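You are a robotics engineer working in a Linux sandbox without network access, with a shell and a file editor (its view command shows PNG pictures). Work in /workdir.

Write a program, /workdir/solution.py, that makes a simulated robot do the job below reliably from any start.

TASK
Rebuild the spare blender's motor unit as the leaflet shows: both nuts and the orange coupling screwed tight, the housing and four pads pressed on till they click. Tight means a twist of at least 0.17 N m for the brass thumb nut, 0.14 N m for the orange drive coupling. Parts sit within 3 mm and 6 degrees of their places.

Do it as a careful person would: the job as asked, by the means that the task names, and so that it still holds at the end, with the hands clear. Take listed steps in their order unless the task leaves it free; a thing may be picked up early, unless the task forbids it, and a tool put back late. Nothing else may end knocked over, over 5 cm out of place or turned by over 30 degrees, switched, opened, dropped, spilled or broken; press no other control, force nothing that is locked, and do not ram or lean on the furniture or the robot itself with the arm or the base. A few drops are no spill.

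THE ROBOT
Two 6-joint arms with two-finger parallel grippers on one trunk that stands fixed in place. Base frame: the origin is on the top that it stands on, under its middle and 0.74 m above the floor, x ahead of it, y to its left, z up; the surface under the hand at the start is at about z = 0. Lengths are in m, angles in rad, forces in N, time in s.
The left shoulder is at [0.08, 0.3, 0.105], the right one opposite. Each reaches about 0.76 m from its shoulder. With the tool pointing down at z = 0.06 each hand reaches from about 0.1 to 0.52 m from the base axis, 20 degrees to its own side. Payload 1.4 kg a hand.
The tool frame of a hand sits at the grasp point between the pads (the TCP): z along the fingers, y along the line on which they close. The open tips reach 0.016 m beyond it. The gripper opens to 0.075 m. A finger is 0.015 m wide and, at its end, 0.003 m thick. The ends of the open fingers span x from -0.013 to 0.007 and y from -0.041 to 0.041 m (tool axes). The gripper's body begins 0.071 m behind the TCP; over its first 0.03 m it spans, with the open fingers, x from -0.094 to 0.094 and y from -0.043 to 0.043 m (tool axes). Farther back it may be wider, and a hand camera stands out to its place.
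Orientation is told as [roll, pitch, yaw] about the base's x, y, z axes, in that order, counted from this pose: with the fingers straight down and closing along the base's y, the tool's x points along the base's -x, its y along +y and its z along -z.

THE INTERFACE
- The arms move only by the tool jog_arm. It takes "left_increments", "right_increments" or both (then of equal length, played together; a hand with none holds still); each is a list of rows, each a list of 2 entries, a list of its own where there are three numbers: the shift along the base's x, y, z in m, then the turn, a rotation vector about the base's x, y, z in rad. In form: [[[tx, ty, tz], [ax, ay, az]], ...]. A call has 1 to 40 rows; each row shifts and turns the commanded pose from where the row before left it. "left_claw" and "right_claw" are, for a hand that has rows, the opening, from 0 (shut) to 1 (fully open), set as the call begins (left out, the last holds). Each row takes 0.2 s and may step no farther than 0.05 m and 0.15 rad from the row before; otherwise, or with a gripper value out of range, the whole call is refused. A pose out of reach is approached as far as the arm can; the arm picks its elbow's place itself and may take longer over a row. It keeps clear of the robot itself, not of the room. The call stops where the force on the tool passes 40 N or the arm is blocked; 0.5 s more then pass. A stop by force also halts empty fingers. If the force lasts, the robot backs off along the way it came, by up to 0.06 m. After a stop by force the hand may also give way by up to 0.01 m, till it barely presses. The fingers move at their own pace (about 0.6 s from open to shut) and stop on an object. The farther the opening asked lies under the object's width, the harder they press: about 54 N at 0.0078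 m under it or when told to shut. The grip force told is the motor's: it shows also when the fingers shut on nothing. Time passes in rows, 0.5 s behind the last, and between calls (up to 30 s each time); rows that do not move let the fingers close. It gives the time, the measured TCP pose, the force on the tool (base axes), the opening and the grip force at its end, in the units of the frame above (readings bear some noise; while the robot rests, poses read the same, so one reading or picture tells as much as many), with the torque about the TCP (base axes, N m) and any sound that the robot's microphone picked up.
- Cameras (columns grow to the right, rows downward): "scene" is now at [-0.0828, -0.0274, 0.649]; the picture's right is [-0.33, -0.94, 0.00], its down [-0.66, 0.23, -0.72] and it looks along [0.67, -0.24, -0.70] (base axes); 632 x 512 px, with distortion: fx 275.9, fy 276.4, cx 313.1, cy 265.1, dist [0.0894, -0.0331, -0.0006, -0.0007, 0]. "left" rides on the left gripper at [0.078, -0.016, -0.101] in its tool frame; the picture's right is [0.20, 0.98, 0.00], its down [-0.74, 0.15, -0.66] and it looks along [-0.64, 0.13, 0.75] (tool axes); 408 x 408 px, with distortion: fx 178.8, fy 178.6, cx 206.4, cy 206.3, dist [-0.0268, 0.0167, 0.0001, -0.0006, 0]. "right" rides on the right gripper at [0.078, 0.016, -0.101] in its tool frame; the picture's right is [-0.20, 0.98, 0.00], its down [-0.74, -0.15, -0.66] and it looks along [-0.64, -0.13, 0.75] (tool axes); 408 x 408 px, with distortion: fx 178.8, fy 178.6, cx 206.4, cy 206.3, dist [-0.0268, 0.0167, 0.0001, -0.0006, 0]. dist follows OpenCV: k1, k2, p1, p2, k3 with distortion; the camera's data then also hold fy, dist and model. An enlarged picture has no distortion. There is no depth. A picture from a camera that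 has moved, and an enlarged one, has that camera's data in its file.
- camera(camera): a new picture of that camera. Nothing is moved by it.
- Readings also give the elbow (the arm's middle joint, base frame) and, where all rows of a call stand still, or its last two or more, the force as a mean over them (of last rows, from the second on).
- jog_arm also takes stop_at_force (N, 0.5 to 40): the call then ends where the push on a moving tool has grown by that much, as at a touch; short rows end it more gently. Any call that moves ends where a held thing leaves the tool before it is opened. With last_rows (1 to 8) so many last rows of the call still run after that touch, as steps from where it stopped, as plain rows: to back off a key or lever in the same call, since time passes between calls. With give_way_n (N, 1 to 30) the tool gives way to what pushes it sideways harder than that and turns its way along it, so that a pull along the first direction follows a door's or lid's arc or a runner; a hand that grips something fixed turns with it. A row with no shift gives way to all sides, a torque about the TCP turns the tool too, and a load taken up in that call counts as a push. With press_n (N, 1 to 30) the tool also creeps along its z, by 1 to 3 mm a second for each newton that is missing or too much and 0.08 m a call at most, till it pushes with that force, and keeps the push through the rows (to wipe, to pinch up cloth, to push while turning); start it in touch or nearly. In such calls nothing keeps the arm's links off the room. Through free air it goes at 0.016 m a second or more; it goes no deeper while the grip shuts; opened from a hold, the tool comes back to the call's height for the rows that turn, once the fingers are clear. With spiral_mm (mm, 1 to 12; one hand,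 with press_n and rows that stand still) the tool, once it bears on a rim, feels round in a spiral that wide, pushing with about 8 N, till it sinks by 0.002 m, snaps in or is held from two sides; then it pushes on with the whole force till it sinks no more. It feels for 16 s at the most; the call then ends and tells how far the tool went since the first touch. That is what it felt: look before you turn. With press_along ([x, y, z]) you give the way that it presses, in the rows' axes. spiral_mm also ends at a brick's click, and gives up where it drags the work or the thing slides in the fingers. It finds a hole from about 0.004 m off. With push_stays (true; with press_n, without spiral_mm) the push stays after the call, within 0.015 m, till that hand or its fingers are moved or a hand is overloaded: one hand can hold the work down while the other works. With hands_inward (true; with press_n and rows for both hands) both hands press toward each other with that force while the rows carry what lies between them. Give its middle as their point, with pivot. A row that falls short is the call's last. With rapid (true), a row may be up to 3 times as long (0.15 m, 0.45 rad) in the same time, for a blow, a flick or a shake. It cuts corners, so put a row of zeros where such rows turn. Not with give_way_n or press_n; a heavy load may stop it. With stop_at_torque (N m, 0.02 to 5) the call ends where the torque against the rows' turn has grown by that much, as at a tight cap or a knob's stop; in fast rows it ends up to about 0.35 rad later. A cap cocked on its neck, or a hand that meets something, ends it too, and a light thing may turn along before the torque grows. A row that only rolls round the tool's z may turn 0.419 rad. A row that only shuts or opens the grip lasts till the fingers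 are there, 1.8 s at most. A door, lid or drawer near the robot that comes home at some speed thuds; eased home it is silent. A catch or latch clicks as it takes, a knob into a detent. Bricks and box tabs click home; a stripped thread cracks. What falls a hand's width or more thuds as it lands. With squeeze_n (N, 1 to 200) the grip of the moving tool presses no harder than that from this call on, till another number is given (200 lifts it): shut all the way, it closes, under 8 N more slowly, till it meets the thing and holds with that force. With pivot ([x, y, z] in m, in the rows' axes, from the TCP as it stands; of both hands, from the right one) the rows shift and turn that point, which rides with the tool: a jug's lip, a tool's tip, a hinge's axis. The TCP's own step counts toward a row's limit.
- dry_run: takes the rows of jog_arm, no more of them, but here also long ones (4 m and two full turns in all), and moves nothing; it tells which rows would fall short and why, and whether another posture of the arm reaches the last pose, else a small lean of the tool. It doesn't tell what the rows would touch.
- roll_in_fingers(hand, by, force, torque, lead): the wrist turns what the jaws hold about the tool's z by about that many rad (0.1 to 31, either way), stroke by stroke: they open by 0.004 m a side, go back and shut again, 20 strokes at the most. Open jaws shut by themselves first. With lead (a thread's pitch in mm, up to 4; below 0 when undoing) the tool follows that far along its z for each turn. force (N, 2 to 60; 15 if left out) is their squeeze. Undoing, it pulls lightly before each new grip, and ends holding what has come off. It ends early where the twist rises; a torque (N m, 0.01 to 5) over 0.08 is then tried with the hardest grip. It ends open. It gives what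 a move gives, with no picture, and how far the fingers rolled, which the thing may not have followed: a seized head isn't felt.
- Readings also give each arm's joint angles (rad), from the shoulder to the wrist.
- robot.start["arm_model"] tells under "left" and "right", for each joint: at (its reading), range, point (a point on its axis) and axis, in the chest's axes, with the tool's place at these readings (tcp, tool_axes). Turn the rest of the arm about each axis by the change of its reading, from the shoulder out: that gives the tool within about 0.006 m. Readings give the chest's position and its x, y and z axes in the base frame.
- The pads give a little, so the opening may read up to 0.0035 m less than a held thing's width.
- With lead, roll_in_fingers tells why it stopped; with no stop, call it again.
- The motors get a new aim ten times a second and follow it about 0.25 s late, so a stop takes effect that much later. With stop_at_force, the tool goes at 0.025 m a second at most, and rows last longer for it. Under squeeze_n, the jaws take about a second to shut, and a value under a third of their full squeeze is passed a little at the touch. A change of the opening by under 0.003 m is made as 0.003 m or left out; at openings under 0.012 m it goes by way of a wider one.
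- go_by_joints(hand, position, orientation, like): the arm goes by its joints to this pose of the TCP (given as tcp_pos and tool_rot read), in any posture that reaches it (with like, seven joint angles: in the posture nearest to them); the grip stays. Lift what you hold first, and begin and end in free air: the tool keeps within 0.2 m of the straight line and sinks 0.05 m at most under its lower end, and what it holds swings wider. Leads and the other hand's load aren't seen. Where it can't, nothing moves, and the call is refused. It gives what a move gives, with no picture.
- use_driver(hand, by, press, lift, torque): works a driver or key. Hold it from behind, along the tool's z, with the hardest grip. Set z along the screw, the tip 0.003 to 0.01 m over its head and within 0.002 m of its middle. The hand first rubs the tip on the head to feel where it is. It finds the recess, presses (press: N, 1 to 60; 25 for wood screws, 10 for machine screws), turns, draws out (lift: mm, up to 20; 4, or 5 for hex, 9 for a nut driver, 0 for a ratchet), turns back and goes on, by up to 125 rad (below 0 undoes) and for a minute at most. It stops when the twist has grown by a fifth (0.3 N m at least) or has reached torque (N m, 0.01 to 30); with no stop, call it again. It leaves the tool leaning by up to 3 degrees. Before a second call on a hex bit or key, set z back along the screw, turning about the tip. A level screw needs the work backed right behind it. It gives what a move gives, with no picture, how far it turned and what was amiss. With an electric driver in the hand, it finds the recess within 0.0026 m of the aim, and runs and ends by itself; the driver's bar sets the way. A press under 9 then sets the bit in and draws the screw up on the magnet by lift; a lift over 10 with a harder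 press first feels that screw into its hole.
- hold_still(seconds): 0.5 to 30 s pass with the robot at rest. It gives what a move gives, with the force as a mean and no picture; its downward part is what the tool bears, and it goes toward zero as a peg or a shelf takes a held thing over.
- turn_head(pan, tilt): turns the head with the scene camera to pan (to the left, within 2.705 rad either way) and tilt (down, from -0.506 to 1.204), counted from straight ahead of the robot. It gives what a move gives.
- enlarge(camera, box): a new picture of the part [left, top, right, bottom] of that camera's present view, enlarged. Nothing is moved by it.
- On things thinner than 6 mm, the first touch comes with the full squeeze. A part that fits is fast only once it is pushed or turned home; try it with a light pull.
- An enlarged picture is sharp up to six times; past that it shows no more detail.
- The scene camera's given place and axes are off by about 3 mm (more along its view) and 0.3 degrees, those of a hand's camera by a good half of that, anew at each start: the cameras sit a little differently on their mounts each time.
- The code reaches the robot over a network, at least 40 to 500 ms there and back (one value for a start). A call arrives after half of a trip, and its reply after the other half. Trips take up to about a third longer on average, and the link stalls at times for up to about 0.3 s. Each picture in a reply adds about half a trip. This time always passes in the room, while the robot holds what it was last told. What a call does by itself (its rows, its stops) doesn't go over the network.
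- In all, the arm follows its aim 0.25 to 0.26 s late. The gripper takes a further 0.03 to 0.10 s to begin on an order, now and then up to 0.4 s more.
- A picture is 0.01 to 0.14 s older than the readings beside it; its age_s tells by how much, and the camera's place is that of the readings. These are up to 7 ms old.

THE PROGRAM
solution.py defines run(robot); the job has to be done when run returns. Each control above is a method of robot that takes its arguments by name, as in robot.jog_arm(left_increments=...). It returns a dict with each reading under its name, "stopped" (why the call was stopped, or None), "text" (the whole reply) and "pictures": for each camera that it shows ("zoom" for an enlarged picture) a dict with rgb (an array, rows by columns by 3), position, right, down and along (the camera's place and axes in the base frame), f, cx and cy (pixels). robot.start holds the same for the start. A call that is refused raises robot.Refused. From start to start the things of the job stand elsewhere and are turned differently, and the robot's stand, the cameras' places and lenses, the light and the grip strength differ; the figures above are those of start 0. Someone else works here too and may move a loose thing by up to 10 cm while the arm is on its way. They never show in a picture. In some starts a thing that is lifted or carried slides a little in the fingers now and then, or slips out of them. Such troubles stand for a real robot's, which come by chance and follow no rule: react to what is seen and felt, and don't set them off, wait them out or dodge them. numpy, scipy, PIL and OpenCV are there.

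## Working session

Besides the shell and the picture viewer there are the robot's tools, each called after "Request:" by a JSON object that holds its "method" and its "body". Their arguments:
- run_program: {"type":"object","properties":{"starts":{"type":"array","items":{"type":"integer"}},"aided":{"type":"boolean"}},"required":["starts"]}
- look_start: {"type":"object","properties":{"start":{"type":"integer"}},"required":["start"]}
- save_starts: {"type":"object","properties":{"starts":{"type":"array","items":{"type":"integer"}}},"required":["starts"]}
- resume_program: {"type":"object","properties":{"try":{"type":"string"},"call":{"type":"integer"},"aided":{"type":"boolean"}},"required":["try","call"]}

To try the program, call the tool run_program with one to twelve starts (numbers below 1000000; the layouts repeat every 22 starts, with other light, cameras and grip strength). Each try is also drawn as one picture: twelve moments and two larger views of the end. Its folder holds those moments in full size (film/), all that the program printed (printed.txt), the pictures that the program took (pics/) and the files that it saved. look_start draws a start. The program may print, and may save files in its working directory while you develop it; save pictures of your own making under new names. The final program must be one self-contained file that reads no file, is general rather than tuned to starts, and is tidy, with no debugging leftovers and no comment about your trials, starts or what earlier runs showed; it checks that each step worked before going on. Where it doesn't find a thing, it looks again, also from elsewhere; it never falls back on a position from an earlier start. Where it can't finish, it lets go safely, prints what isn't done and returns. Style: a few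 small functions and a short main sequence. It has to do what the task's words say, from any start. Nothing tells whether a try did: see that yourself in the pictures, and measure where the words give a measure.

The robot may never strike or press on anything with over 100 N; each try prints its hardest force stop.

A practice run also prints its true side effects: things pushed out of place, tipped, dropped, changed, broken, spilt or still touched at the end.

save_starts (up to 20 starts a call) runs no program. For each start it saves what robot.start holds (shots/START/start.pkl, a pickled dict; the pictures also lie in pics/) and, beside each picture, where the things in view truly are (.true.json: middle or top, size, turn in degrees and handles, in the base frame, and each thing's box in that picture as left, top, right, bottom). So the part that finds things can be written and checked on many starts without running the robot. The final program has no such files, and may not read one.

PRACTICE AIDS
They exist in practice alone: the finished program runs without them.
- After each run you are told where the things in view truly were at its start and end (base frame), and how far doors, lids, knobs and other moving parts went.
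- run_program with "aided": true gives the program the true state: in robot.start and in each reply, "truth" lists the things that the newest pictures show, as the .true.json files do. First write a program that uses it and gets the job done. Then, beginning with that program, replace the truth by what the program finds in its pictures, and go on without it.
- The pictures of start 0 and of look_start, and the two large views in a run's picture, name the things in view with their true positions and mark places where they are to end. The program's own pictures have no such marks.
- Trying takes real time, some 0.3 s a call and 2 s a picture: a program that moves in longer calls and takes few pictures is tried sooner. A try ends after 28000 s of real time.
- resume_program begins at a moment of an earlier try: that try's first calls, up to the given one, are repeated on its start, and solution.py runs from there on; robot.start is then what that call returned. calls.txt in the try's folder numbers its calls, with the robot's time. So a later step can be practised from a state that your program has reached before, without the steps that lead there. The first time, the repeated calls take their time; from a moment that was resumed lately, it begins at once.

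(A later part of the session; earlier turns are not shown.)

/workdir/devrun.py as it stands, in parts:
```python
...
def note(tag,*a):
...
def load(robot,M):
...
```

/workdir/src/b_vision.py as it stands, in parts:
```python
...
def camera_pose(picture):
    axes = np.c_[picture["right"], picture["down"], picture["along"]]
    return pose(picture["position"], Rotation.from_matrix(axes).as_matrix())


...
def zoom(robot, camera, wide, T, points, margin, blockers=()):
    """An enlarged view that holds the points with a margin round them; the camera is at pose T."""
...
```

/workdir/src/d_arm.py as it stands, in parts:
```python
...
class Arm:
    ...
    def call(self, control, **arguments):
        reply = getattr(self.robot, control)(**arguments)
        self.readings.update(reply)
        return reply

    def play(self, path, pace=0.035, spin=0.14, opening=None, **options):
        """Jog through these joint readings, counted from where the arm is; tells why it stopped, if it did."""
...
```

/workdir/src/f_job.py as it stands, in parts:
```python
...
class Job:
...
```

```bash
cd /workdir && cat src/c_parts.py src/d_arm.py
```

```text
from b_vision import *  # dev


# ---------------------------------------------------------------- the parts

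class Part:
    """A kind of part. Its frame is at the middle of its foot; the switch's side of the unit is -x.

    seats: (x, y, z, entry) in the chassis's frame, where entry is the foot's height as it meets its guide.
    grip: (the width between the fingers, the height of their tips over the foot, the top of what they hold).
    period: the turn after which it looks the same, 0 if it is round.
    """

    def __init__(self, name, shape, grip, seats=(), period=0.0, squeeze=15, across=None):
        self.name, self.shape, self.period, self.squeeze, self.across = name, shape, period, squeeze, across
        self.width, self.tips, self.top = np.array(grip) * MM
        self.seats = [(pose(np.array(s[:3]) * MM), (s[3] - s[2]) * MM) for s in seats]
        self.surface = np.vstack([s.surface for s in shape])
        self.radius, self.height = norm(self.surface[:, :2], axis=1).max(), self.surface[:, 2].max()
        self.envelope = Solid(0, 0, 0, self.height / MM, self.radius / MM).planes


def tube(r, bore, height, shows="ts"):
    return [Solid(0, 0, 0, height, r, shows=shows), hole(0, 0, height, bore)]


CORNERS = [(1, 1), (-1, -1), (1, -1), (-1, 1)]
PINS = [(22 * a, 46 * b, 88 if a == b else 80.3) for a, b in CORNERS]
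PEGS = [(43.8 * a, 43.8 * b) for a, b in CORNERS]

CHASSIS = Part("chassis", [
    Solid(0, 0, 4.6, 14.7, 29.7, (78.5, 78.5), shows="tbs"),
    Solid(52.3, 0, 14.7, 25.4, 14), hole(52.3, 0, 25.4, 11.2),
    *[Solid(-66.3, y, 14.7, 30.1, 2.6) for y in (17, -17)],
    *[Solid(x, y, 14.7, 59.3, 7.5, flare=1.6) for x, y, _ in PINS],
    *[Solid(x, y, 59.3, top, 3 if top > 85 else 2.7) for x, y, top in PINS],
], grip=(16, 36, 59), period=2 * np.pi, squeeze=50)
CAPACITOR = Part("capacitor", [Solid(0, 0, 0, 41.3, 11, shows="tbs"), hole(0, 0, 42, 7.95)],
                 grip=(22, 24, 41), seats=[(52.3, 0, 14.5, 25.4)])
SWITCH = Part("switch", [
    Solid(0, 0, 0, 42, 0, (9, 25), shows="tbs"), Solid(-13.5, 0, 6, 28, 0, (4.5, 11), shows=""),
    hole(0, 17.15, 42, 3.6), hole(0, -17.15, 42, 3.6),
], grip=(18, 32, 42), seats=[(-66.3, 0, 14.5, 30.1)], period=2 * np.pi, squeeze=20, across=np.pi / 2)
MOUNT = Part("mount", tube(9, 3.5, 9.7, "tbs"), grip=(18, 2.5, 10),
             seats=[(x, y, 59.3, top) for x, y, top in PINS], squeeze=3)
MOTOR = Part("motor", [
    Solid(0, 0, 0, 51.8, 6, (28, 28), shows=""), Solid(0, 0, 51.8, 55, 0, (32, 56), shows="tbs"),
    Solid(0, 0, 55, 74.8, 14.85), Solid(0, 0, 74.8, 128, 3.85),
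    *[hole(x, y, 55, 3.65) for x, y, _ in PINS],
], grip=(29.7, 58, 75), seats=[(0, 0, 17.2, 36.2)], period=np.pi, squeeze=54)
NUT = Part("nut", [Solid(0, 0, 2.8, 14, 11.3, shows="tbs"), hole(0, 0, 14, 3.4)], grip=(22.4, 4, 14),
           seats=[(x, y, 72.2, top) for x, y, top in PINS[:2]])
FAN = Part("fan", [Solid(0, 0, 0, 2, 29, shows="t"), Solid(0, 0, 2, 18.5, 10), hole(0, 0, 18.5, 4.4)],
           grip=(20, 10, 18.5), seats=[(0, 0, 92, 145.2)])
HOUSING = Part("housing", [
    Solid(0, 0, 0, 96.2, 22.5, (67, 67), 8, "tbs"), Solid(0, 0, 96.2, 101, 27, (66.4, 66.4), shows="t"),
    Solid(0, 0, 101, 115.3, 21), hole(0, 0, 115.3, 5.3), *[Solid(x, y, 101, 108.5, 3.5) for x, y in PEGS],
    Wire((-75, -26, 0), (-71.5, -26, 42), (-71.5, 26, 42), (-75, 26, 0)),
], grip=(42, 103, 115), seats=[(0, 0, 14.5, 56.5)], period=2 * np.pi, squeeze=54)
RING = Part("ring", tube(29, 21.6, 11.5, "tbs"), grip=(58, 2.5, 11.5), seats=[(0, 0, 115.5, 130)], squeeze=10)
WASHER = Part("washer", tube(14, 4.3, 3.8, "tbs"), grip=(28, 0, 4), seats=[(0, 0, 130, 145.2)], squeeze=10)
COUPLING = Part("coupling", [*tube(16, 4.3, 12, "tbs"), Solid(0, 0, 12, 18, 0.5, shows="")], grip=(32, 3, 12),
                seats=[(0, 0, 134, 145.2)])
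PAD = Part("pad", [Solid(0, 0, 0, 13, 9, shows="tbs")], grip=(18, 4, 14),
           seats=[(x, y, 115.5, 123) for x, y in PEGS], squeeze=25)


class Thing:
    """One part and where it is."""

    def __init__(self, part, T):
        self.part, self.T, self.seated = part, T, False

    def __str__(self):
        return self.part.name

    def surface(self):
        return apply(self.T, self.part.surface)

    def bodies(self):
        return bodies(self.part.shape, self.T)


# ---------------------------------------------------------------- the hand, in its tool frame

TIP = 0.014
FINGER = np.array([(7, 0, 14), (7, 2.5, 14), (-8, 0, 15), (-8, 2.5, 15), (8, 0, -63), (8, 24, -55),
                   (4, 25, -63), (-62, 0, -63), (-50, 24, -63)])


def box(low, high):
    return np.array(list(itertools.product(*zip(low, high))))


@functools.lru_cache(None)
def hand_hulls(opening):
    """The corners and planes of the two fingers, the gripper's body and its camera, at an opening in mm."""
    half = max(45, opening / 2 + 26)
    blocks = [(FINGER + (0, opening / 2, 0)) * (1, s, 1) for s in (1, -1)]
    blocks += [box((-85, -half, -190), (9, half, -64)), box((9, -38, -135), (102, 38, -88))]
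    return np.vstack(blocks) * MM, [hull(b * MM) for b in blocks]


def finger_wires(opening):
    """The fingers' edges that the hand's own camera sees, at an opening in mm."""
    lines = [[(6.45, 2.85, 12.5), (6.6, 7.45, -13.5), (6.55, 22.5, -49.5)],
             [(-6.35, 0, 13.5), (-42.4, 0, -34.5)], [(6.4, 0, 13.4), (-5.3, 0, 14.4)]]
    return [Wire(*(np.array(line) + (0, opening / 2, 0)) * (1, s, 1)) for line in lines for s in (1, -1)]
from c_parts import *  # dev


# ---------------------------------------------------------------- an arm

JOINTS = [0, 1, 3, 4, 5, 6]
REST = np.array([0, 0, 1, 1, 1, 0]) * np.pi / 2  # the joint angles at which AXES and LINKS are given
AXES = np.eye(3)[[2, 1, 1, 1, 0, 2]]
LINKS = np.array([(20, 0, 0), (0, 0, 264), (245, 0, 60), (0, 0, -74), (0, 0, 0), (-44, 0, -166.3)]) * MM
FULL_OPENING = 0.075


class Arm:
    """One arm. Its joint readings are off by offsets, which it learns from what its camera sees."""

    def __init__(self, robot, side, readings):
        self.robot, self.side, self.readings = robot, side, readings
        model = robot.start["arm_model"][side]
        self.limits = np.array(model["range"])[JOINTS]
        self.base = np.array([*model["point"][0][:2], 0]) + robot.start["chest position"]
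        mirror = np.sign(model["axis"][0][2])
        self.signs = np.array([mirror, 1, 1, 1, -mirror, -mirror])
        self.offsets, self.doubt = np.zeros(6), np.eye(6) * 0.03 ** 2
        self.mount = inv(self.forward(self.q)[0]) @ camera_pose(robot.start["pictures"][side])
        self.held = self.hold = None

    @property
    def q(self):
        """The joint readings, made finer by the reading of the tool's place."""
        q = np.array(self.readings[self.side + "_joint angles"])[JOINTS]
        T, J = self.forward(q)
        return q + 0.7 * np.linalg.pinv(J[:3]) @ (self.readings[self.side + "_tcp_pos"] - T[:3, 3])

    @property
    def opening(self):
        return self.readings[self.side + "_grip_width"]

    @property
    def tool(self):
        return self.tool_at(self.q)

    def tool_at(self, q):
        return self.forward(q + self.offsets)[0]

    def bearing(self, point):
        return np.arctan2(point[1] - self.base[1], point[0] - self.base[0])

    def forward(self, q):
        """The tool's pose at these joint angles, and its Jacobian."""
        R, points, axes = np.eye(3), [self.base], []
        for axis, link, angle in zip(AXES * self.signs[:, None], LINKS, q - REST):
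            axes.append(R @ axis)
            R = R @ turn(axis * angle)
            points.append(points[-1] + R @ link)
        return pose(points[-1], R @ DOWN), np.c_[np.cross(axes, points[-1] - np.array(points[:-1])), axes].T

    def solve(self, T):
        """The joint readings at which the tool is truly at T, and how far they stay inside their limits."""
        wrist = T[:3, 3] - T[:3, :3] @ DOWN @ LINKS[5]
        bearing = self.bearing(wrist)
        back = turn((0, 0, -bearing))
        R = back @ T[:3, :3] @ DOWN
        pitch, lean, roll = np.arctan2(R[0, 2], R[2, 2]), np.arcsin(-R[1, 2]), np.arctan2(R[1, 0], R[1, 1])
        x, _, z = back @ (wrist - self.base) - LINKS[0] - turn((0, pitch, 0)) @ LINKS[3]
        upper, fore = norm(LINKS[1:3], axis=1)
        cosine = (x * x + z * z - upper ** 2 - fore ** 2) / (2 * upper * fore)
        bend = np.arccos(np.clip(cosine, -1, 1))
        shoulder = np.arctan2(x, z) - np.arctan2(fore * np.sin(bend), upper + fore * np.cos(bend))
        elbow = bend - np.arctan2(LINKS[2, 0], LINKS[2, 2])
        q = REST + self.signs * (bearing, shoulder, elbow, pitch - shoulder - elbow, lean, roll) - self.offsets
        return q, min(0.9 - cosine, *(q - self.limits[:, 0]), *(self.limits[:, 1] - q))

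    def learn(self, seen, known, doubt):
        """Improve the offsets from a thing seen at one pose and known, within doubt (shift, turn), at another."""
        tool, J = self.forward(self.q + self.offsets)
        J[:3] += np.cross(J[3:].T, seen[:3, 3] - tool[:3, 3]).T
        gain = self.doubt @ J.T @ inv(J @ self.doubt @ J.T + np.diag(np.square(doubt)))
        self.offsets = self.offsets + gain @ gap(seen, known)
        self.doubt = self.doubt - gain @ J @ self.doubt
        return self.tool @ inv(tool) @ seen

    # -- moving

    def call(self, control, **arguments):
        reply = getattr(self.robot, control)(**arguments)
        self.readings.update(reply)
        return reply

    def play(self, path, pace=0.035, spin=0.14, opening=None, **options):
        """Jog through these joint readings, counted from where the arm is; tells why it stopped, if it did."""
        rows, poses = [], [self.forward(q)[0] for q in [self.q, *path]]
        for A, B in zip(poses, poses[1:]):
            step = gap(A, B)
            n = int(max(norm(step[:3]) / pace, norm(step[3:]) / spin)) + 1
            rows += [[list(step[:3] / n), list(step[3:] / n)]] * n
        if opening is not None:
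            options[self.side + "_claw"] = float(np.clip(opening / FULL_OPENING, 0, 1))
        for i in range(0, len(rows), 40):
            reply = self.call("jog_arm", **{self.side + "_increments": rows[i:i + 40]}, **options)
            if reply["stopped"]:
                return reply["stopped"]
        return None

    def joints_for(self, T):
        q, slack = self.solve(T)
        if slack < -0.03:
            raise Trouble(f"the {self.side} arm cannot reach {np.round(T[:3, 3], 3)}")
        return q

    def move(self, *poses, **options):
        return self.play([self.joints_for(T) for T in poses], **options)

    def grip(self, opening, squeeze=200):
        self.play([self.q], opening=opening, squeeze_n=squeeze)

    # -- seeing

    def view(self, points, margin=0.01):
        """An enlarged picture from the hand's camera that holds these points."""
        tool, wide = self.tool, self.robot.start["pictures"][self.side]
        blockers = [planes @ inv(tool) for planes in hand_hulls(round(self.opening / MM))[1][:3]]
        return zoom(self.robot, self.side, wide, tool @ self.mount, points, margin, blockers)

    def find_mount(self):
        """Measure where the camera sits, from the edges of the open fingers."""
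        tool, wires = self.tool, finger_wires(self.opening / MM)
        view = self.view(apply(tool, box((-0.007, -0.045, -0.035), (0.007, 0.045, TIP))), 0.004)
        view.blockers = []
        T, score = fit(view, wires, tool, (0.003, 0.003, 0.002, 0.002), 0.004)
        if score > 0.4:
            self.mount = inv(T) @ tool @ self.mount
```

```bash
cd /workdir && cat src/e_plan.py src/f_job.py solution.py devrun.py devtruth.py sheet.py
```

```text
from d_arm import *  # dev


# ---------------------------------------------------------------- planning

SPARE = 0.016  # how much wider than a part the fingers open for it
HOVER = 0.014  # how far over its guide a part is lined up
MAT = 0.008


def room(tool, opening, points, load=None):
    """The clearance between these points and the hand, with the planes of what it carries."""
    corners, planes = hand_hulls(round(opening / MM))
    local = apply(inv(tool), points)
    near = local[np.einsum("ij,ij->i", local, local) < 0.2 ** 2]
    high = apply(tool, corners[corners[:, 2] < 0])[:, 2].min() - MAT
    return min(high, clearance(near, planes + ([] if load is None else [load])))


def grasp(part, T, yaw, tilt):
    """The tool pose that holds a part which stands at T."""
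    tips = part.tips + 0.006 * abs(np.sin(tilt))
    overlap = min((part.top - tips) / 2, 0.007)
    middle = pointing(T[:3, 3] + (0, 0, tips + overlap), yaw, tilt)
    return middle @ pose((0.001, 0, overlap / np.cos(tilt) - TIP))


def awkwardness(arm, tool, lift, opening, points):
    """What it costs to work at this tool pose, coming from lift higher up; infinite where the arm cannot."""
    (q, slack), (_, slack_above) = arm.solve(tool), arm.solve(raised(tool, lift))
    slack = min(slack, slack_above)
    if slack < 0.04:
        return np.inf
    free = min(room(raised(tool, dz), opening, points) for dz in (0, lift / 2))
    return (0.15 * abs(q[5]) + 2 * max(0, 0.15 - slack)
            + 40 * max(0, 0.012 - free) + 1000 * max(0, 0.001 - free))


def plan_grip(arm, thing, goal, lift, points, tilts=np.arange(0, 0.75, 0.1)):
    """The best tool poses (at the thing, at its goal) for moving it; at the goal it comes down from lift."""
    part, best = thing.part, (np.inf, None, None)
    around = np.arange(-9, 10) * 0.2
    picks = arm.bearing(thing.T[:3, 3]) + around if part.across is None else yaw_of(thing.T) + part.across + np.array([0, np.pi])

    nearby = [points[norm(points[:, :2] - T[:2, 3], axis=1) < 0.16] for T in (thing.T, goal)]

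    for tilt in tilts:
        @functools.cache
        def option(at_goal, yaw):
            tool = grasp(part, goal if at_goal else thing.T, yaw, tilt)
            return awkwardness(arm, tool, lift if at_goal else 0.04, part.width + SPARE, nearby[at_goal]), tool

        for yaw in picks if tilt < best[0] else ():
            cost, pick = option(False, yaw)
            if cost + tilt < best[0]:
                turns = np.arange(0, 6, part.period) if part.period else None
                yaws = yaw + yaw_of(goal) - yaw_of(thing.T) + turns if part.period else arm.bearing(goal[:3, 3]) + around
                more, place = min((option(True, y) for y in yaws), key=lambda o: o[0])
                best = min(best, (cost + more + tilt, pick, place), key=lambda o: o[0])
    return best
from e_plan import *  # dev


# ---------------------------------------------------------------- the bench

WORK = standing(0.14, 0.06, 0, 0.35)  # where both arms reach the unit
MAST = Solid(-5, 0, 0, 400, 30, flare=20).surface
SHOULDER = Solid(0, 0, 0, 200, 75).surface


class Job:
    def __init__(self, robot):
        self.robot, self.readings = robot, dict(robot.start)
        self.left, self.right = (Arm(robot, side, self.readings) for side in ("left", "right"))
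        self.things = []
        self.fixed = np.vstack([MAST] + [SHOULDER + (*arm.base[:2], 0) for arm in (self.left, self.right)])

    def all(self, part, seated=False):
        return [t for t in self.things if t.part is part and t.seated == seated]

    def obstacles(self, without=None):
        skip = (without, self.left.held, self.right.held)
        return np.vstack([self.fixed] + [t.surface() for t in self.things if t not in skip])

    def blockers(self, thing):
        """The bodies of the other things near this one."""
        for arm in (self.left, self.right):
            if arm.held:
                arm.held.T = arm.tool @ arm.hold
        return [b for t in self.things if t is not thing and norm(gap(t.T, thing.T)[:2]) < 0.2 for b in t.bodies()]

    def put(self, thing, T):
        """Note a new pose; what is built in moves with the unit."""
        change = T @ inv(thing.T)
        for t in [t for t in self.things if t.seated] if thing.seated else [thing]:
            t.T = change @ t.T

    # -- seeing

    def look(self, arm, thing, reach=0.008, anchor=False):
        """Measure a standing thing with the arm's camera, and improve the arm's offsets by it."""
        part, big = thing.part, thing.part.radius > 0.05
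        view = arm.view(thing.surface(), reach)
        doubt = (reach, reach, 0.05 if anchor else 0.012, 0.05)
        T, score = fit(view, part.shape, thing.T, doubt, reach, self.blockers(thing))
        if anchor:
            T, score = fit(view, part.shape, T, doubt, 0.005, self.blockers(thing))
        note("look", thing, view, T, score)
        if score < 0.45:
            raise Trouble(f"the {thing} is not where it was")
        level = 0.003 if big else 1
        doubt = (0.004, 0.004, 0.001, level, level, 0.006) if anchor else (1, 1, 0.0015, level, level, 1)
        self.put(thing, arm.learn(T, upright(thing.T if anchor else T, thing.z), doubt))

    def look_at_held(self, arm, reach=0.003):
        thing, tool = arm.held, arm.tool
        others = self.blockers(thing)
        view = arm.view(thing.surface(), reach + 0.003)
        T, score = fit(view, thing.part.shape, thing.T, (0.002, 0.002, 0.03, 0.03), reach, others)
        note("held", thing, view, T, score)
        if score < 0.35:
            raise Trouble(f"the {thing} is not in the fingers as it was")
        arm.hold = inv(tool) @ T

    # -- moving

    def travel(self, arm, T, opening=None):
        """Go to T by the joints, lifting the arm as high as the things on the way need."""
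        start, end, points = arm.q, arm.joints_for(T), self.obstacles()
        wide = max(arm.opening, opening or 0)
        load = arm.held and arm.held.part.envelope @ inv(arm.hold)

        def free(q):
            tool = arm.tool_at(q)
            foot = tool @ arm.hold if arm.held else raised(tool, -TIP)
            return min(room(tool, wide, points, load), foot[2, 3] - MAT)

        def lifted(angle):
            n = int(abs(end - start).max() / 0.07) + 2
            return np.linspace(start, end, n) - (0, angle, 0, 0, 0, 0)

        def spare(angle):
            ends = [(arm.tool_at(q)[:3, 3], free(q)) for q in (start, end)]
            return min(free(q) - min(0.02, *(0.7 * c + 0.3 * norm(arm.tool_at(q)[:3, 3] - p) for p, c in ends))
                       for q in lifted(angle))

        angle = next((a for a in (0, 0.07, 0.15, 0.25, 0.35, 0.5) if spare(a) > -0.002), 0.6)
        stopped = arm.play([*lifted(angle), end], opening=opening)
        arm.doubt += np.eye(6) * (0.006 * abs(end - start).max()) ** 2
        note("travel", angle, stopped, gap(T, arm.tool))
        if norm(gap(arm.tool, T)[:3]) > 0.02:
            raise Trouble(f"the {arm.side} arm was stopped on its way")

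    def line_up(self, arm, T, within, tries=6):
        """Bring the tool to T from above, again and again till the joints' friction leaves it close enough."""
        q = arm.joints_for(T)
        back = np.sign(arm.solve(raised(T, 0.005))[0] - q) * (0, 0.03, 0.03, 0.02, 0, 0) + (0.02, 0, 0, 0, 0.02, 0.02)
        for attempt in range(tries):
            arm.play([q + back * share for share in (1, 1, 0.5, 0.25, 0.125, 0)])
            miss = gap(arm.tool, T)
            if norm(miss[:2]) < within * (1 + 0.15 * attempt) and abs(miss[2]) < 0.0015:
                break
        note("line_up", attempt, miss)

    # -- steps

    def take(self, arm, thing, planned):
        """Grip a thing with the tool turned as planned."""
        part, offset = thing.part, planned[:3, 3] - thing.T[:3, 3]
        self.travel(arm, raised(planned, part.top - part.tips + 0.02), opening=part.width + SPARE)
        self.look(arm, thing, 0.02)
        self.look(arm, thing, 0.004)
        yaw = wrap(yaw_of(thing.T) + part.across - yaw_of(planned @ pose(R=DOWN)), np.pi) if part.across else 0
        T = moved(pose(thing.T[:3, 3] + offset, planned[:3, :3]), np.array([0, 0, 0, 0, 0, yaw]))
        self.line_up(arm, raised(T, part.top - part.tips + 0.004), 0.0015)
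        arm.move(T, pace=0.006)
        if norm(gap(arm.tool, T)[:3]) > 0.002:
            arm.move(T)
        note("at grip", gap(T, arm.tool))
        arm.grip(0, part.squeeze)
        note("gripped", arm.opening, arm.readings[arm.side + "_finger_force"])
        if abs(arm.opening - part.width + 0.001) > 0.004:
            raise Trouble(f"the fingers did not close on the {thing}")
        arm.held, arm.hold = thing, inv(arm.tool) @ thing.T
        arm.hold[1, 3] *= part is CHASSIS

    def let_go(self, arm):
        thing = arm.held
        thing.T, arm.held = arm.tool @ arm.hold, None
        arm.grip(thing.part.width + SPARE)
        arm.move(raised(arm.tool, thing.part.top - thing.part.tips + 0.012), pace=0.01)
import sys; sys.path.insert(0,'/workdir')
from devrun import *
import f_job as M
from f_job import *
from devtruth import truths
def run(robot):
    robot,job,label=load(robot,M)
    if job is None:
        job=STATE['job']=Job(robot)
        job.things=things_of(truths(START),M)
        for t in job.things: t.z=t.T[2,3]
        ch=job.all(CHASSIS)[0]; ch.seated=True
        L,R=job.left,job.right
        for a in(L,R): a.play([a.q-[0,0.15,0,0,0,0]])
        job.travel(L,pointing((0.22,0.27,0.15),-0.2))
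        for a in(L,R): a.find_mount(); note('mount',a.mount[:3,3])
        a=L; b=a.bearing(ch.T[:3,3])
        for dy,tilt,r,z in((0,0.3,0.06,0.15),(0.6,0,0.04,0.13),(-0.6,0.1,0.07,0.13)):
            job.travel(a,pointing(ch.T[:3,3]+(-r*np.cos(b+dy),-r*np.sin(b+dy),z),b+dy,tilt)); T0=ch.T
            job.look(a,ch,0.03,True); note('offsets',a.offsets); ch.T=T0
    ch=job.all(CHASSIS,True)[0]; a=L=job.left
    for part,base in((CAPACITOR,ch),(SWITCH,ch),(MOUNT,ch),(MOTOR,ch),(NUT,ch)):
        for S,entry in part.seats[len(job.all(part,True)):]:
            t=job.all(part)[0]; lift=0.085 if part is MOTOR else entry+HOVER
            c,pick,place=plan_grip(a,t,ch.T@S,lift,job.obstacles(t)); note('plan',t,c)
            job.take(a,t,pick); a.move(raised(a.tool,0.03),pace=0.01); note('f',a.readings['left_ft_force'])
            def goal(dz):
                X=ch.T@pose((0,0,dz))@S; d=yaw_of(inv(X)@place@a.hold)
                X=X@pose(R=turn((0,0,d-(wrap(d,part.period) if part.period else 0))))
                return X@inv(a.hold)
            job.travel(a,goal(lift)); job.look(a,base,0.015); job.look_at_held(a)
            if part is MOTOR: job.line_up(a,goal(lift-0.005),0.001)
            job.line_up(a,goal(entry+0.005),0.001); job.look(a,base,0.003); job.look_at_held(a)
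            job.line_up(a,goal(entry+0.002),0.0005)
            def rel(): return gap(goal(0),a.tool)
            note('hover',rel()); a.move(goal(entry-0.006),pace=0.001); note('probe',rel(),entry*1000,a.readings['left_ft_force'])
            if part is NUT:
                job.look(a,base,0.003); job.look_at_held(a); note('seen',rel()); save(job,'nut'); return
            if rel()[2]>entry-0.003:
                r=a.call('jog_arm',left_increments=[[[0,0,0],[0,0,0]]]*2,press_n=6,spiral_mm=4); note('spiral',rel())
            for i in range(2):
                a.move(raised(a.tool,-rel()[2]-0.002),pace=0.003); note('down',rel(),a.readings['left_ft_force'])
            job.look(a,base,0.003); job.look_at_held(a); note('seen',rel())
            job.let_go(a); t.T=ch.T@S; t.seated=True; t.z=S[2,3]
            v=a.view(t.surface()); note('check',t,v,*fit(v,part.shape,t.T,(0.002,0.002,0.03,0.03),0.003,job.blockers(t)))
            save(job,part.name)
import sys,pickle,os,time; sys.path.insert(0,'/workdir/src'); sys.path.insert(0,'/workdir')
import numpy as np, builtins, cv2
from PIL import Image
from devtruth import things_of
import b_vision as V
np.set_printoptions(linewidth=200,suppress=True,precision=1)
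LOG=open('log.txt','w',buffering=1); STATE={'n':0,'job':None}
os.makedirs('v',exist_ok=True)
def fmt(a):
    if isinstance(a,np.ndarray): return str(a*1000)
    if isinstance(a,float): return '%.4g'%a
    return str(a)
def note(tag,*a):
    job=STATE['job']; t=job.readings['time_s'] if job else 0
    if len(a)>3 and hasattr(a[1],'rgb'):
        thing,v,T,s=a[:4]; n=STATE['n']=STATE['n']+1
        from viz import draw
        np.set_printoptions(precision=1)
        draw(v,[(thing.part.shape,T,(0,255,0))],1.0,job.blockers(thing),f'{n} {tag} {thing} {s:.2f}').save(f'v/{n:03d}.jpg',quality=85)
        pickle.dump(dict(tag=tag,name=str(thing),rgb=cv2.imencode('.png',v.rgb)[1],f=v.f,centre=v.centre,T=v.T,blockers=v.blockers,others=job.blockers(thing),prior=thing.T,fit=T),open(f'v/{n:03d}.pkl','wb'))
        print(f'{t:6.1f} {tag} #{n} {thing} {s:.2f} d',fmt(V.gap(thing.T,T)),'at',fmt(T[:3,3]),file=LOG)
    else: print(f'{t:6.1f} {tag}',*map(fmt,a),file=LOG)
builtins.note=note
import glob
class Proxy:
    def __init__(s,r,start): s._r=r; s.start=start; s.n=0; s.Refused=r.Refused
    def __getattr__(s,k):
        f=getattr(s._r,k)
        def g(**a):
            s.n+=1; r=f(**a); x=[l for l in r['text'].split('\n') if l and not l.startswith(('left_','right_','chest','head','time_s','left joints','right joints'))]
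            if x and k not in('camera','enlarge'): note('  <',k,' | '.join(x)[:400])
            return r
        return g
START=int(os.getcwd().split('start')[-1].split('_')[0])
def save(job,label):
    r=job.robot; objs=(job,job.left,job.right)
    job.left.call('hold_still',seconds=0.5)
    for o in objs: o.robot=None
    parts=sys.modules['c_parts'] if 'c_parts' in sys.modules else STATE['M']
    class P(pickle.Pickler):
        def persistent_id(s,o): return o.name if isinstance(o,parts.Part) else None
    with open('ck_%.1f.pkl'%job.readings['time_s'],'wb') as f: P(f).dump((job,r.start,r.n,label))
    for o in objs: o.robot=r
    note('CHECKPOINT',label,'call',r.n)
def load(robot,M):
    STATE['M']=M
    if 'arm_model' in robot.start and robot.start['time_s']==0: return Proxy(robot,robot.start),None,None
    t=robot.start['time_s']; fs=[f for f in glob.glob(f'/workdir/runs/*start{START}*/ck_*.pkl') if abs(float(f.split('ck_')[1][:-4])-t)<0.35]
    class U(pickle.Unpickler):
        def persistent_load(s,n): return getattr(M,n.upper())
    job,start,n,label=U(open(sorted(fs)[-1],'rb')).load(); r=Proxy(robot,start); r.n=n
    for o in (job,job.left,job.right): o.robot=r
    job.readings.update(robot.start); STATE['job']=job
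    return r,job,label
import sys,pickle,json,glob; sys.path.insert(0,'/workdir/src')
import numpy as np
def truths(k):
    T=[]
    for f in glob.glob(f'/workdir/shots/{k}/pics/*.true.json'):
        j=json.load(open(f))
        for t in (j if isinstance(j,list) else j['things']):
            if not any(u['name']==t['name'] and np.allclose(u['centre'],t['centre'],atol=0.004) for u in T): T.append(t)
    return T
def things_of(T,M):
    K={'chassis':M.CHASSIS,'block':M.SWITCH,'capacitor':M.CAPACITOR,'mount':M.MOUNT,'motor':M.MOTOR,'fan':M.FAN,'ring':M.RING,'washer':M.WASHER,'nut':M.NUT,'housing':M.HOUSING,'pad':M.PAD,'coupling':M.COUPLING}
    out=[]
    for t in T:
        p=K[t['name'].split()[-1]]; X=M.standing(*t['centre'][:2],t['foot_top_z'][0],np.radians(t['yaw']+90))
        if p is M.SWITCH: X=X@M.pose((0.0045,0,0))
        out.append(M.Thing(p,X))
    return out
import sys,glob
from mont import mont
d=glob.glob('/workdir/runs/*'+sys.argv[1])[-1]; ids=[]
for a in sys.argv[2:]:
    x=a.split('-'); ids+=range(int(x[0]),int(x[-1])+1)
import os
fs=[f for f in (f'{d}/v/{i:03d}.jpg' for i in ids) if os.path.exists(f)]
mont(fs,'/tmp/a.png',min(len(fs),4))
```

View /workdir/start0/pics/000_scene.png

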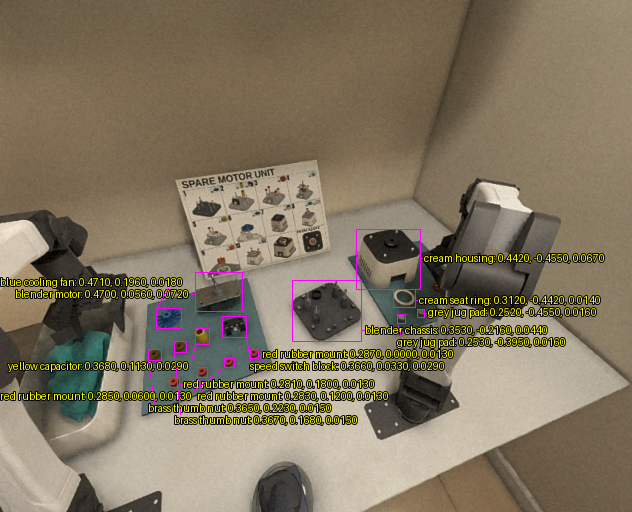

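```bash
cd /workdir && ls runs runs/010_start15 runs/010_start15/* | head -120; cat runs/010_start15/log.txt | cut -c1-200 | tail -70
```

```text
runs/010_start15/calls.txt
runs/010_start15/ck_138.5.pkl
runs/010_start15/ck_58.3.pkl
runs/010_start15/ck_97.3.pkl
runs/010_start15/film.png
runs/010_start15/log.txt
runs/010_start15/printed.txt
runs/010_start15/solution.py

runs:
001_start0
003_start0
004_start0
004_start2
004_start6
004_start7
005_start2
006_start0
006_start2
006_start7
007_start11
007_start2
007_start6
008_start0
008_start2
009_start15
009_start6
010_start15
010_start6

runs/010_start15:
calls.txt
ck_138.5.pkl
ck_58.3.pkl
ck_97.3.pkl
film
film.png
log.txt
pics
printed.txt
solution.py
v

runs/010_start15/film:
00_0s.png
01_11s.png
02_29s.png
03_41s.png
04_58s.png
05_69s.png
06_91s.png
07_104s.png
08_127s.png
09_143s.png
10_169s.png
11_194s.png

runs/010_start15/pics:
000_left.json
000_left.png
000_right.json
000_right.png
000_scene.json
000_scene.png
005_zoom.json
005_zoom.png
006_zoom.json
006_zoom.png
008_zoom.json
008_zoom.png
011_zoom.json
011_zoom.png
014_zoom.json
014_zoom.png
016_zoom.json
016_zoom.png
017_zoom.json
017_zoom.png
027_zoom.json
027_zoom.png
028_zoom.json
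028_zoom.png
034_zoom.json
034_zoom.png
035_zoom.json
035_zoom.png
044_zoom.json
044_zoom.png
045_zoom.json
045_zoom.png
048_zoom.json
048_zoom.png
053_zoom.json
053_zoom.png
054_zoom.json
054_zoom.png
063_zoom.json
063_zoom.png
064_zoom.json
064_zoom.png
067_zoom.json
067_zoom.png
068_zoom.json
068_zoom.png
077_zoom.json
077_zoom.png
078_zoom.json
078_zoom.png
082_zoom.json
082_zoom.png
086_zoom.json
086_zoom.png
087_zoom.json
087_zoom.png
095_zoom.json
095_zoom.png
096_zoom.json
096_zoom.png
100_zoom.json
100_zoom.png
  63.9 travel 0.15 None [-0.9 -2.4  2.9 -0.1  3.2 -0.8]
  63.9 look #13 switch 0.76 d [ 2.4 -3.7 -3.9 -3.5 -4.5 -6.6] at [313.9 289.3   4.1]
  63.9 look #14 switch 0.73 d [ 0.1  0.1  0.1 -1.6 -1.   0.6] at [317.2 289.    7.4]
  68.1 line_up 1 [-0.3 -0.1  0.1 -1.9  1.9 -1.7]
  69.3 at grip [ 1.6  0.5  0.5  2.3 -1.6 -1.6]
  71.2 gripped 0.0175 19.4
  72.6 f [0.2, -0.3, -2.9]
  78.1 travel 0.25 None [  1.3   1.7   6.2  -4.  -18.6  -2.3]
  78.1 look #15 chassis 0.79 d [ 1.4 -1.1  5.  -9.4 -6.1 -1.3] at [329.3  67.1   5. ]
  78.1 held #16 switch 0.74 d [ 0.9  1.6  2.1 17.9 -1.7  2.3] at [272.2  40.9  48.4]
  82.3 line_up 1 [-0.6  0.7  1.1  0.4 -2.8 -1.2]
  82.3 look #17 chassis 0.79 d [ 0.3  0.4 -0.5 -3.   3.4  4.5] at [329.1  68.6   0.4]
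  82.3 held #18 switch 0.71 d [-0.3  0.1  0.1 -0.3  1.4 -6.4] at [270.9  36.6  34.7]
  88.4 line_up 2 [ 0.5 -0.1  0.1  3.7 -1.2  1.6]
  88.4 hover [-0.5  0.1 17.5 -3.7  1.2 -1.6]
  90.6 probe [ 0.1  0.1  8.5  3.4  4.2 -3.4] 15.6 [0.7, -1.0, 1.5]
  92.0 down [ 0.3 -0.4 -0.1  2.2  3.4 -1.6] [0.2, -0.2, 0.8]
  92.8 down [ 0.4 -0.4 -0.2  2.3  3.4 -1.5] [0.3, -0.7, 3.5]
  92.8 look #19 chassis 0.79 d [-0.2 -0.2  0.2  0.3 -2.4 -0.6] at [329.5  68.5   0.4]
  92.8 held #20 switch 0.79 d [-0.  -0.1  0.2 -3.5  0.2  1.4] at [271.4  37.2  14.7]
  92.8 seen [ 0.7 -0.  -0.1 -1.4  6.   0.5]
  95.8 check #21 switch 0.74 d [ 0.5  0.6 -0.2  4.  -9.3  2.4] at [271.5  38.   14.6]
  97.3 CHECKPOINT switch call 67
  97.3 plan mount 0.2413
 104.2 travel 0.6 None [-0.  -1.6  2.7 -4.8 -1.  -4.1]
 104.2 look #22 mount 0.79 d [ 4.5 -1.4 -2.9  7.7  1.   0.1] at [230.5 321.6   5.1]
 104.2 look #23 mount 0.81 d [-0.  -0.   0.1  9.2  1.2  0.1] at [233.1 322.3   7.3]
 108.4 line_up 1 [ 0.5 -1.4 -0.4 -5.3 -3.3 -0.5]
 109.4 at grip [ 0.2  0.5  0.2 -2.7  1.6 -2.5]
 111.2 gripped 0.0162 2.2
 112.4 f [-0.1, -0.8, -1.6]
 116.4 travel 0.07 None [  1.6   0.7   4.4 -13.3   3.1  10.6]
 116.4 look #24 chassis 0.83 d [ 2.5 -1.1  0.3  5.1 -6.3 -5.4] at [332.   67.5   0.6]
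 116.4 held #25 mount 0.68 d [ 0.1  0.5  0.2  0.3 10.2 -0.2] at [328.  119.7 106.2]
 120.8 line_up 1 [-0.9  0.4  0.1 -7.9 -2.3  2.3]
 120.8 look #26 chassis 0.81 d [ 1.1  0.2  0.3 -3.9 -0.   3.2] at [331.5  66.5   0.4]
 120.8 held #27 mount 0.67 d [ 0.1  0.  -0.1  1.2 -2.9 -0. ] at [329.5 117.3  92.9]
 128.8 line_up 3 [-0.1 -0.5  0.5 -3.4  1.1 -2.7]
 128.8 hover [ 0.1  0.6 30.2  3.4 -1.1  2.7]
 130.9 probe [ 1.4 -0.4 25.3  2.3  0.3  3.3] 28.7 [-0.1, -0.7, 0.6]
 133.6 down [ 1.6 -0.3 -1.5  2.7  1.   4.1] [2.2, -1.7, 4.3]
 134.4 down [ 1.  -0.7 -1.7  2.4  1.5  2.3] [1.1, -1.5, 3.8]
 134.4 look #28 chassis 0.69 d [-0.5 -0.8 -0.4 -0.1 -0.7 -1. ] at [331.   66.2  -0.2]
 134.4 held #29 mount 0.82 d [-0.3  0.1  0.6 -1.5 -7.  -0. ] at [330.  117.6  58.4]
 134.4 seen [ 1.2  0.2 -0.6  1.1 -4.8  2.1]
 137.2 check #30 mount 0.83 d [-0.1  0.9  1.2 -1.1 -7.4  0. ] at [328.7 118.3  60.3]
 138.5 CHECKPOINT mount call 95
 138.5 plan mount 0.3543
 142.8 travel 0.15 None [  0.7  -2.1   5.4  -6.6 -10.4  -9.9]
 142.8 look #31 mount 0.81 d [ 7.  -2.2 -0.4  8.4 -4.4  0. ] at [233.  260.8   7.6]
 142.8 look #32 mount 0.81 d [ 0.   0.   0.   4.6 -2.5  0. ] at [233.3 260.8   7.9]
 147.1 line_up 1 [ 0.9 -0.6  0.4 -4.6 -0.5  6.8]
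 148.2 at grip [ 0.9  0.3  0.9 -0.6 -0.7 -3.2]
 150.8 gripped 0.0165 6.3
 152.0 f [-0.3, -0.2, -1.8]
 156.9 travel 0.07 None [  3.3   1.4   8.3 -19.8 -12.1  14.8]
 156.9 look #33 chassis 0.71 d [-0.9 -2.   0.8 -5.8  0.3 -0.1] at [329.9  64.4   0.7]
 156.9 held #34 mount 0.53 d [ 0.6  0.4 -1.1 -2.3 11.2 -0.2] at [337.1  18.2 108.2]
 163.0 line_up 2 [-0.1 -0.   0.4 -6.7  5.9 -1.3]
 163.0 look #35 chassis 0.74 d [ 1.1  0.9  0.7 -3.   0.5  3.9] at [331.2  67.2   0.7]
 163.0 held #36 mount 0.52 d [ 0.1 -0.3 -0.3 -7.2  0.  -0. ] at [332.7  15.6  92. ]
 174.7 line_up 5 [0.  0.  0.2 3.  4.9 0.5]
 174.7 hover [-0.   0.  30.5 -3.  -4.9 -0.5]
 176.9 probe [ 0.3  0.1 26.5 -3.7 -6.2 -5.4] 28.7 [5.2, -5.9, 4.1]
 176.9   < jog_arm the left tool went since the first touch: [0.0086, -0.0092, -0.0398] | stopped in row 2 (left hand): the held thing left the tool; the commanded pose is now the measured one
 188.1 spiral [  9.7 -11.4 -42.4 -34.5 -22.7  -5.4]
 191.5 down [  8.8 -11.  -12.  -21.5  -9.9  -8.2] [-0.7, 0.2, -2.3]
 193.0 down [  8.3 -10.1  -1.4 -19.8  -8.6  -7.7] [3.7, -4.1, -0.3]
 193.0 look #37 chassis 0.78 d [-0.6 -1.   0.2  1.4 -2.5 -3.8] at [330.9  66.6   0.6]
 193.0 held #38 mount 0.14 d [ 1.9 -0.8  1.9  1.3  4.4 -0.1] at [343.9   5.4  60.1]
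```

```bash
cd /workdir && cat shots/0/pics/*scene*.true.json | python3 -c "
import json,sys
j=json.load(sys.stdin)
for t in (j if isinstance(j,list) else j['things']): print(t)
" | cut -c1-330; cat viz.py mont.py; ls shots shots/0/pics pics
```

```text
{'name': 'blender chassis', 'centre': [0.353, -0.216, 0.044], 'size': [0.158, 0.158, 0.088], 'yaw': -78.0, 'tilt': 0, 'foot_top_z': [0.0, 0.088], 'box': [292, 280, 361, 341]}
{'name': 'speed switch block', 'centre': [0.366, 0.033, 0.029], 'size': [0.05, 0.027, 0.042], 'yaw': -88.0, 'tilt': 0, 'foot_top_z': [0.008, 0.05], 'box': [222, 316, 246, 337]}
{'name': 'yellow capacitor', 'centre': [0.368, 0.113, 0.029], 'size': [0.022, 0.022, 0.042], 'yaw': -88.0, 'tilt': 0, 'foot_top_z': [0.008, 0.05], 'box': [195, 328, 209, 344]}
{'name': 'red rubber mount', 'centre': [0.281, 0.18, 0.013], 'size': [0.018, 0.018, 0.01], 'yaw': -88.0, 'tilt': 0, 'foot_top_z': [0.008, 0.018], 'box': [169, 377, 179, 387]}
{'name': 'red rubber mount', 'centre': [0.283, 0.12, 0.013], 'size': [0.018, 0.018, 0.01], 'yaw': -88.0, 'tilt': 0, 'foot_top_z': [0.008, 0.018], 'box': [197, 367, 207, 377]}
{'name': 'red rubber mount', 'centre': [0.285, 0.06, 0.013], 'size': [0.018, 0.018, 0.01], 'yaw': -88.0, 'tilt': 0, 'foot_top_z': [0.008, 0.018], 'box': [224, 358, 234, 367]}
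{'name': 'red rubber mount', 'centre': [0.287, 0.0, 0.013], 'size': [0.018, 0.018, 0.01], 'yaw': -88.0, 'tilt': 0, 'foot_top_z': [0.008, 0.018], 'box': [250, 349, 258, 358]}
{'name': 'blender motor', 'centre': [0.47, 0.056, 0.072], 'size': [0.112, 0.064, 0.128], 'yaw': -88.0, 'tilt': 0, 'foot_top_z': [0.008, 0.136], 'box': [195, 272, 242, 311]}
{'name': 'blue cooling fan', 'centre': [0.471, 0.196, 0.018], 'size': [0.058, 0.058, 0.019], 'yaw': -88.0, 'tilt': 0, 'foot_top_z': [0.008, 0.027], 'box': [156, 308, 181, 328]}
{'name': 'cream seat ring', 'centre': [0.312, -0.442, 0.014], 'size': [0.058, 0.058, 0.012], 'yaw': -92.0, 'tilt': 0, 'foot_top_z': [0.008, 0.02], 'box': [393, 289, 415, 307]}
{'name': 'green washer', 'centre': [0.393, -0.604, 0.018], 'size': [0.028, 0.028, 0.004], 'yaw': -92.0, 'tilt': 0, 'foot_top_z': [0.016, 0.02]}
{'name': 'brass thumb nut', 'centre': [0.365, 0.223, 0.015], 'size': [0.023, 0.023, 0.014], 'yaw': -88.0, 'tilt': 0, 'foot_top_z': [0.008, 0.022], 'box': [148, 349, 161, 360]}
{'name': 'brass thumb nut', 'centre': [0.367, 0.168, 0.015], 'size': [0.023, 0.023, 0.014], 'yaw': -88.0, 'tilt': 0, 'foot_top_z': [0.008, 0.022], 'box': [174, 341, 186, 352]}
{'name': 'cream housing', 'centre': [0.442, -0.455, 0.067], 'size': [0.15, 0.15, 0.118], 'yaw': -92.0, 'tilt': 0, 'foot_top_z': [0.008, 0.126], 'box': [356, 229, 420, 289]}
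{'name': 'grey jug pad', 'centre': [0.253, -0.395, 0.016], 'size': [0.018, 0.018, 0.015], 'yaw': -92.0, 'tilt': 0, 'foot_top_z': [0.008, 0.023], 'box': [397, 314, 405, 323]}
{'name': 'grey jug pad', 'centre': [0.252, -0.455, 0.016], 'size': [0.018, 0.018, 0.015], 'yaw': -92.0, 'tilt': 0, 'foot_top_z': [0.008, 0.023], 'box': [417, 309, 424, 317]}
import sys,pickle; sys.path.insert(0,'/workdir/src'); sys.path.insert(0,'/workdir')
from b_vision import *
from PIL import Image
from mont import mont
np.set_printoptions(linewidth=200,suppress=True,precision=2)
def draw(v,items,scale=1.5,others=(),text=''):
    im=cv2.resize(np.clip((v.rgb/255.)**0.6*280,0,255).astype(np.uint8),None,fx=scale,fy=scale,interpolation=cv2.INTER_CUBIC)
    for shape,T,col in items:
        for u in (v.pixels(apply(T,v.outline(shape,T,others)[0]))+0.5)*scale-0.5: cv2.circle(im,(int(round(u[0]*16)),int(round(u[1]*16))),11,col,-1,cv2.LINE_AA,4)
    cv2.putText(im,text,(4,14),0,0.45,(255,255,0))
    return Image.fromarray(im)
def calib(make,d,views,Ts,rounds=8,free=None):
    d=dict(d); free=free or list(d); n=len(free); m=len(views)
    from scipy.spatial import cKDTree
    for rnd in range(rounds):
        M=make(**d); win=max(2.5,8-1.2*rnd); H=np.zeros((n+6*m,)*2); b=np.zeros(n+6*m); H[:n,:n]=np.eye(n)*0.3; sc=[]
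        for i,v in enumerate(views):
            Ts[i],s=fit(v,M,Ts[i],(.01,.01,.05,.05)); T=Ts[i]; sc.append(round(s,2)); eye=(inv(T)@v.T)[:3,3]
            pts=lambda M:np.vstack([e[0] for s in M for e in s.edges(eye)])
            P,D=v.outline(M,T); U,N=v.normals(P,D,T); Q,g=v.edges_near(U,N,win); r=((Q-U)*N).sum(1); A0=pts(M); idx=cKDTree(A0).query(P)[1]
            J=np.zeros((len(P),n+6*m))
            for j,k in enumerate(free):
                for e in(1e-3,-1e-3):
                    A1=pts(make(**{**d,k:d[k]+e}))
                    if A1.shape==A0.shape and abs(A1-A0).max()<2e-5: J[:,j]=((v.pixels(apply(T,A1[idx]))-U)*N).sum(1)/e; break
            for j in range(6): e=np.eye(6)[j]*1e-6; J[:,n+6*i+j]=((v.pixels(apply(T@pose(e[:3],turn(e[3:])),P))-U)*N).sum(1)/1e-6
            w=np.clip((g-0.08)/0.25,0,1)/(1+(r/(0.4*win))**2)**2; H+=J.T@(J*w[:,None]); b+=J.T@(w*r); sl=slice(n+6*i,n+6*i+6); H[sl,sl]+=np.diag([1e4]*3+[400]*3)
        x=np.linalg.solve(H,b)
        for k,t in zip(free,x): d[k]+=t
        for i in range(m): e=x[n+6*i:n+6*i+6]; Ts[i]=Ts[i]@pose(e[:3],turn(e[3:]))
    sd=np.sqrt(np.diag(inv(H)))[:n]*0.5
    print(' '.join(f'{k}={d[k]:.2f}({s:.2f})' for k,s in zip(free,sd)),sc)
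    return d,Ts
import sys
from PIL import Image
def mont(files, out, cols=2, scale=1.0):
    ims=[Image.open(f).convert('RGB') if isinstance(f,str) else f for f in files]
    ims=[i.resize((int(i.width*scale),int(i.height*scale)),Image.LANCZOS) for i in ims]
    w=max(i.width for i in ims);h=max(i.height for i in ims)
    rows=(len(ims)+cols-1)//cols
    m=Image.new('RGB',(w*cols,h*rows))
    for k,i in enumerate(ims): m.paste(i,((k%cols)*w,(k//cols)*h))
    m.save(out)
if __name__=='__main__':
    mont(sys.argv[4:],sys.argv[1],int(sys.argv[2]),float(sys.argv[3]))
pics:

shots:
0
1
10
11
12
13
14
15
16
17
18
19
2
3
4
6
7
8
9

shots/0/pics:
000_left.json
000_left.png
000_left.true.json
000_right.json
000_right.png
000_right.true.json
000_scene.json
000_scene.png
000_scene.true.json
```

```bash
cd /workdir && cp solution.py old_test010.py && cat > solution.py <<'EOF'
import sys; sys.path.insert(0,'/workdir')
from devrun import *
import f_job as M
from f_job import *
def run(robot):
    robot,job,label=load(robot,M)
    job=STATE['job']=Job(robot); L,R=job.left,job.right
    note('limits',str(L.limits.round(2).tolist()))
    for a in(L,R):
        q=a.q; P=np.array([0,-0.6,1.4,0.8,np.pi/2,0]); q1=q-[0,0.3,0,0,0,0]
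        note('stop',a.play([q1,*np.linspace(q1,P,16)]),a.q-P)
    out=dict(start=robot.start,tiles=[])
    L.call('turn_head',pan=-0.1,tilt=1.0); r=L.call('camera',camera='scene'); wide=r['pictures']['scene']; out['wide']=wide; out['truth']=r.get('truth')
    T=camera_pose(wide)
    for x in (0.25,0.45):
        for y in np.linspace(-0.55,0.45,5):
            v=zoom(robot,'scene',wide,T,box((x-0.1,y-0.125,0),(x+0.1,y+0.125,0.05)),0.02); out['tiles'].append((v.rgb,v.f,v.centre))
    pickle.dump(out,open('survey.pkl','wb'))
    for pan in (-1.9,1.9): L.call('turn_head',pan=pan,tilt=0.5); L.call('camera',camera='scene')
EOF
python3 -c "
import pickle
s=pickle.load(open('/workdir/shots/0/start.pkl','rb')); print(s['arm_model']['left']['range'])"
```

```text
[[-2.58309, 3.01942], [-1.53589, 2.05949], [0.0, 0.0], [0.03491, 3.05433], [-1.53589, 1.53589], [0.03491, 3.10669], [-2.05949, 2.05949]]
```

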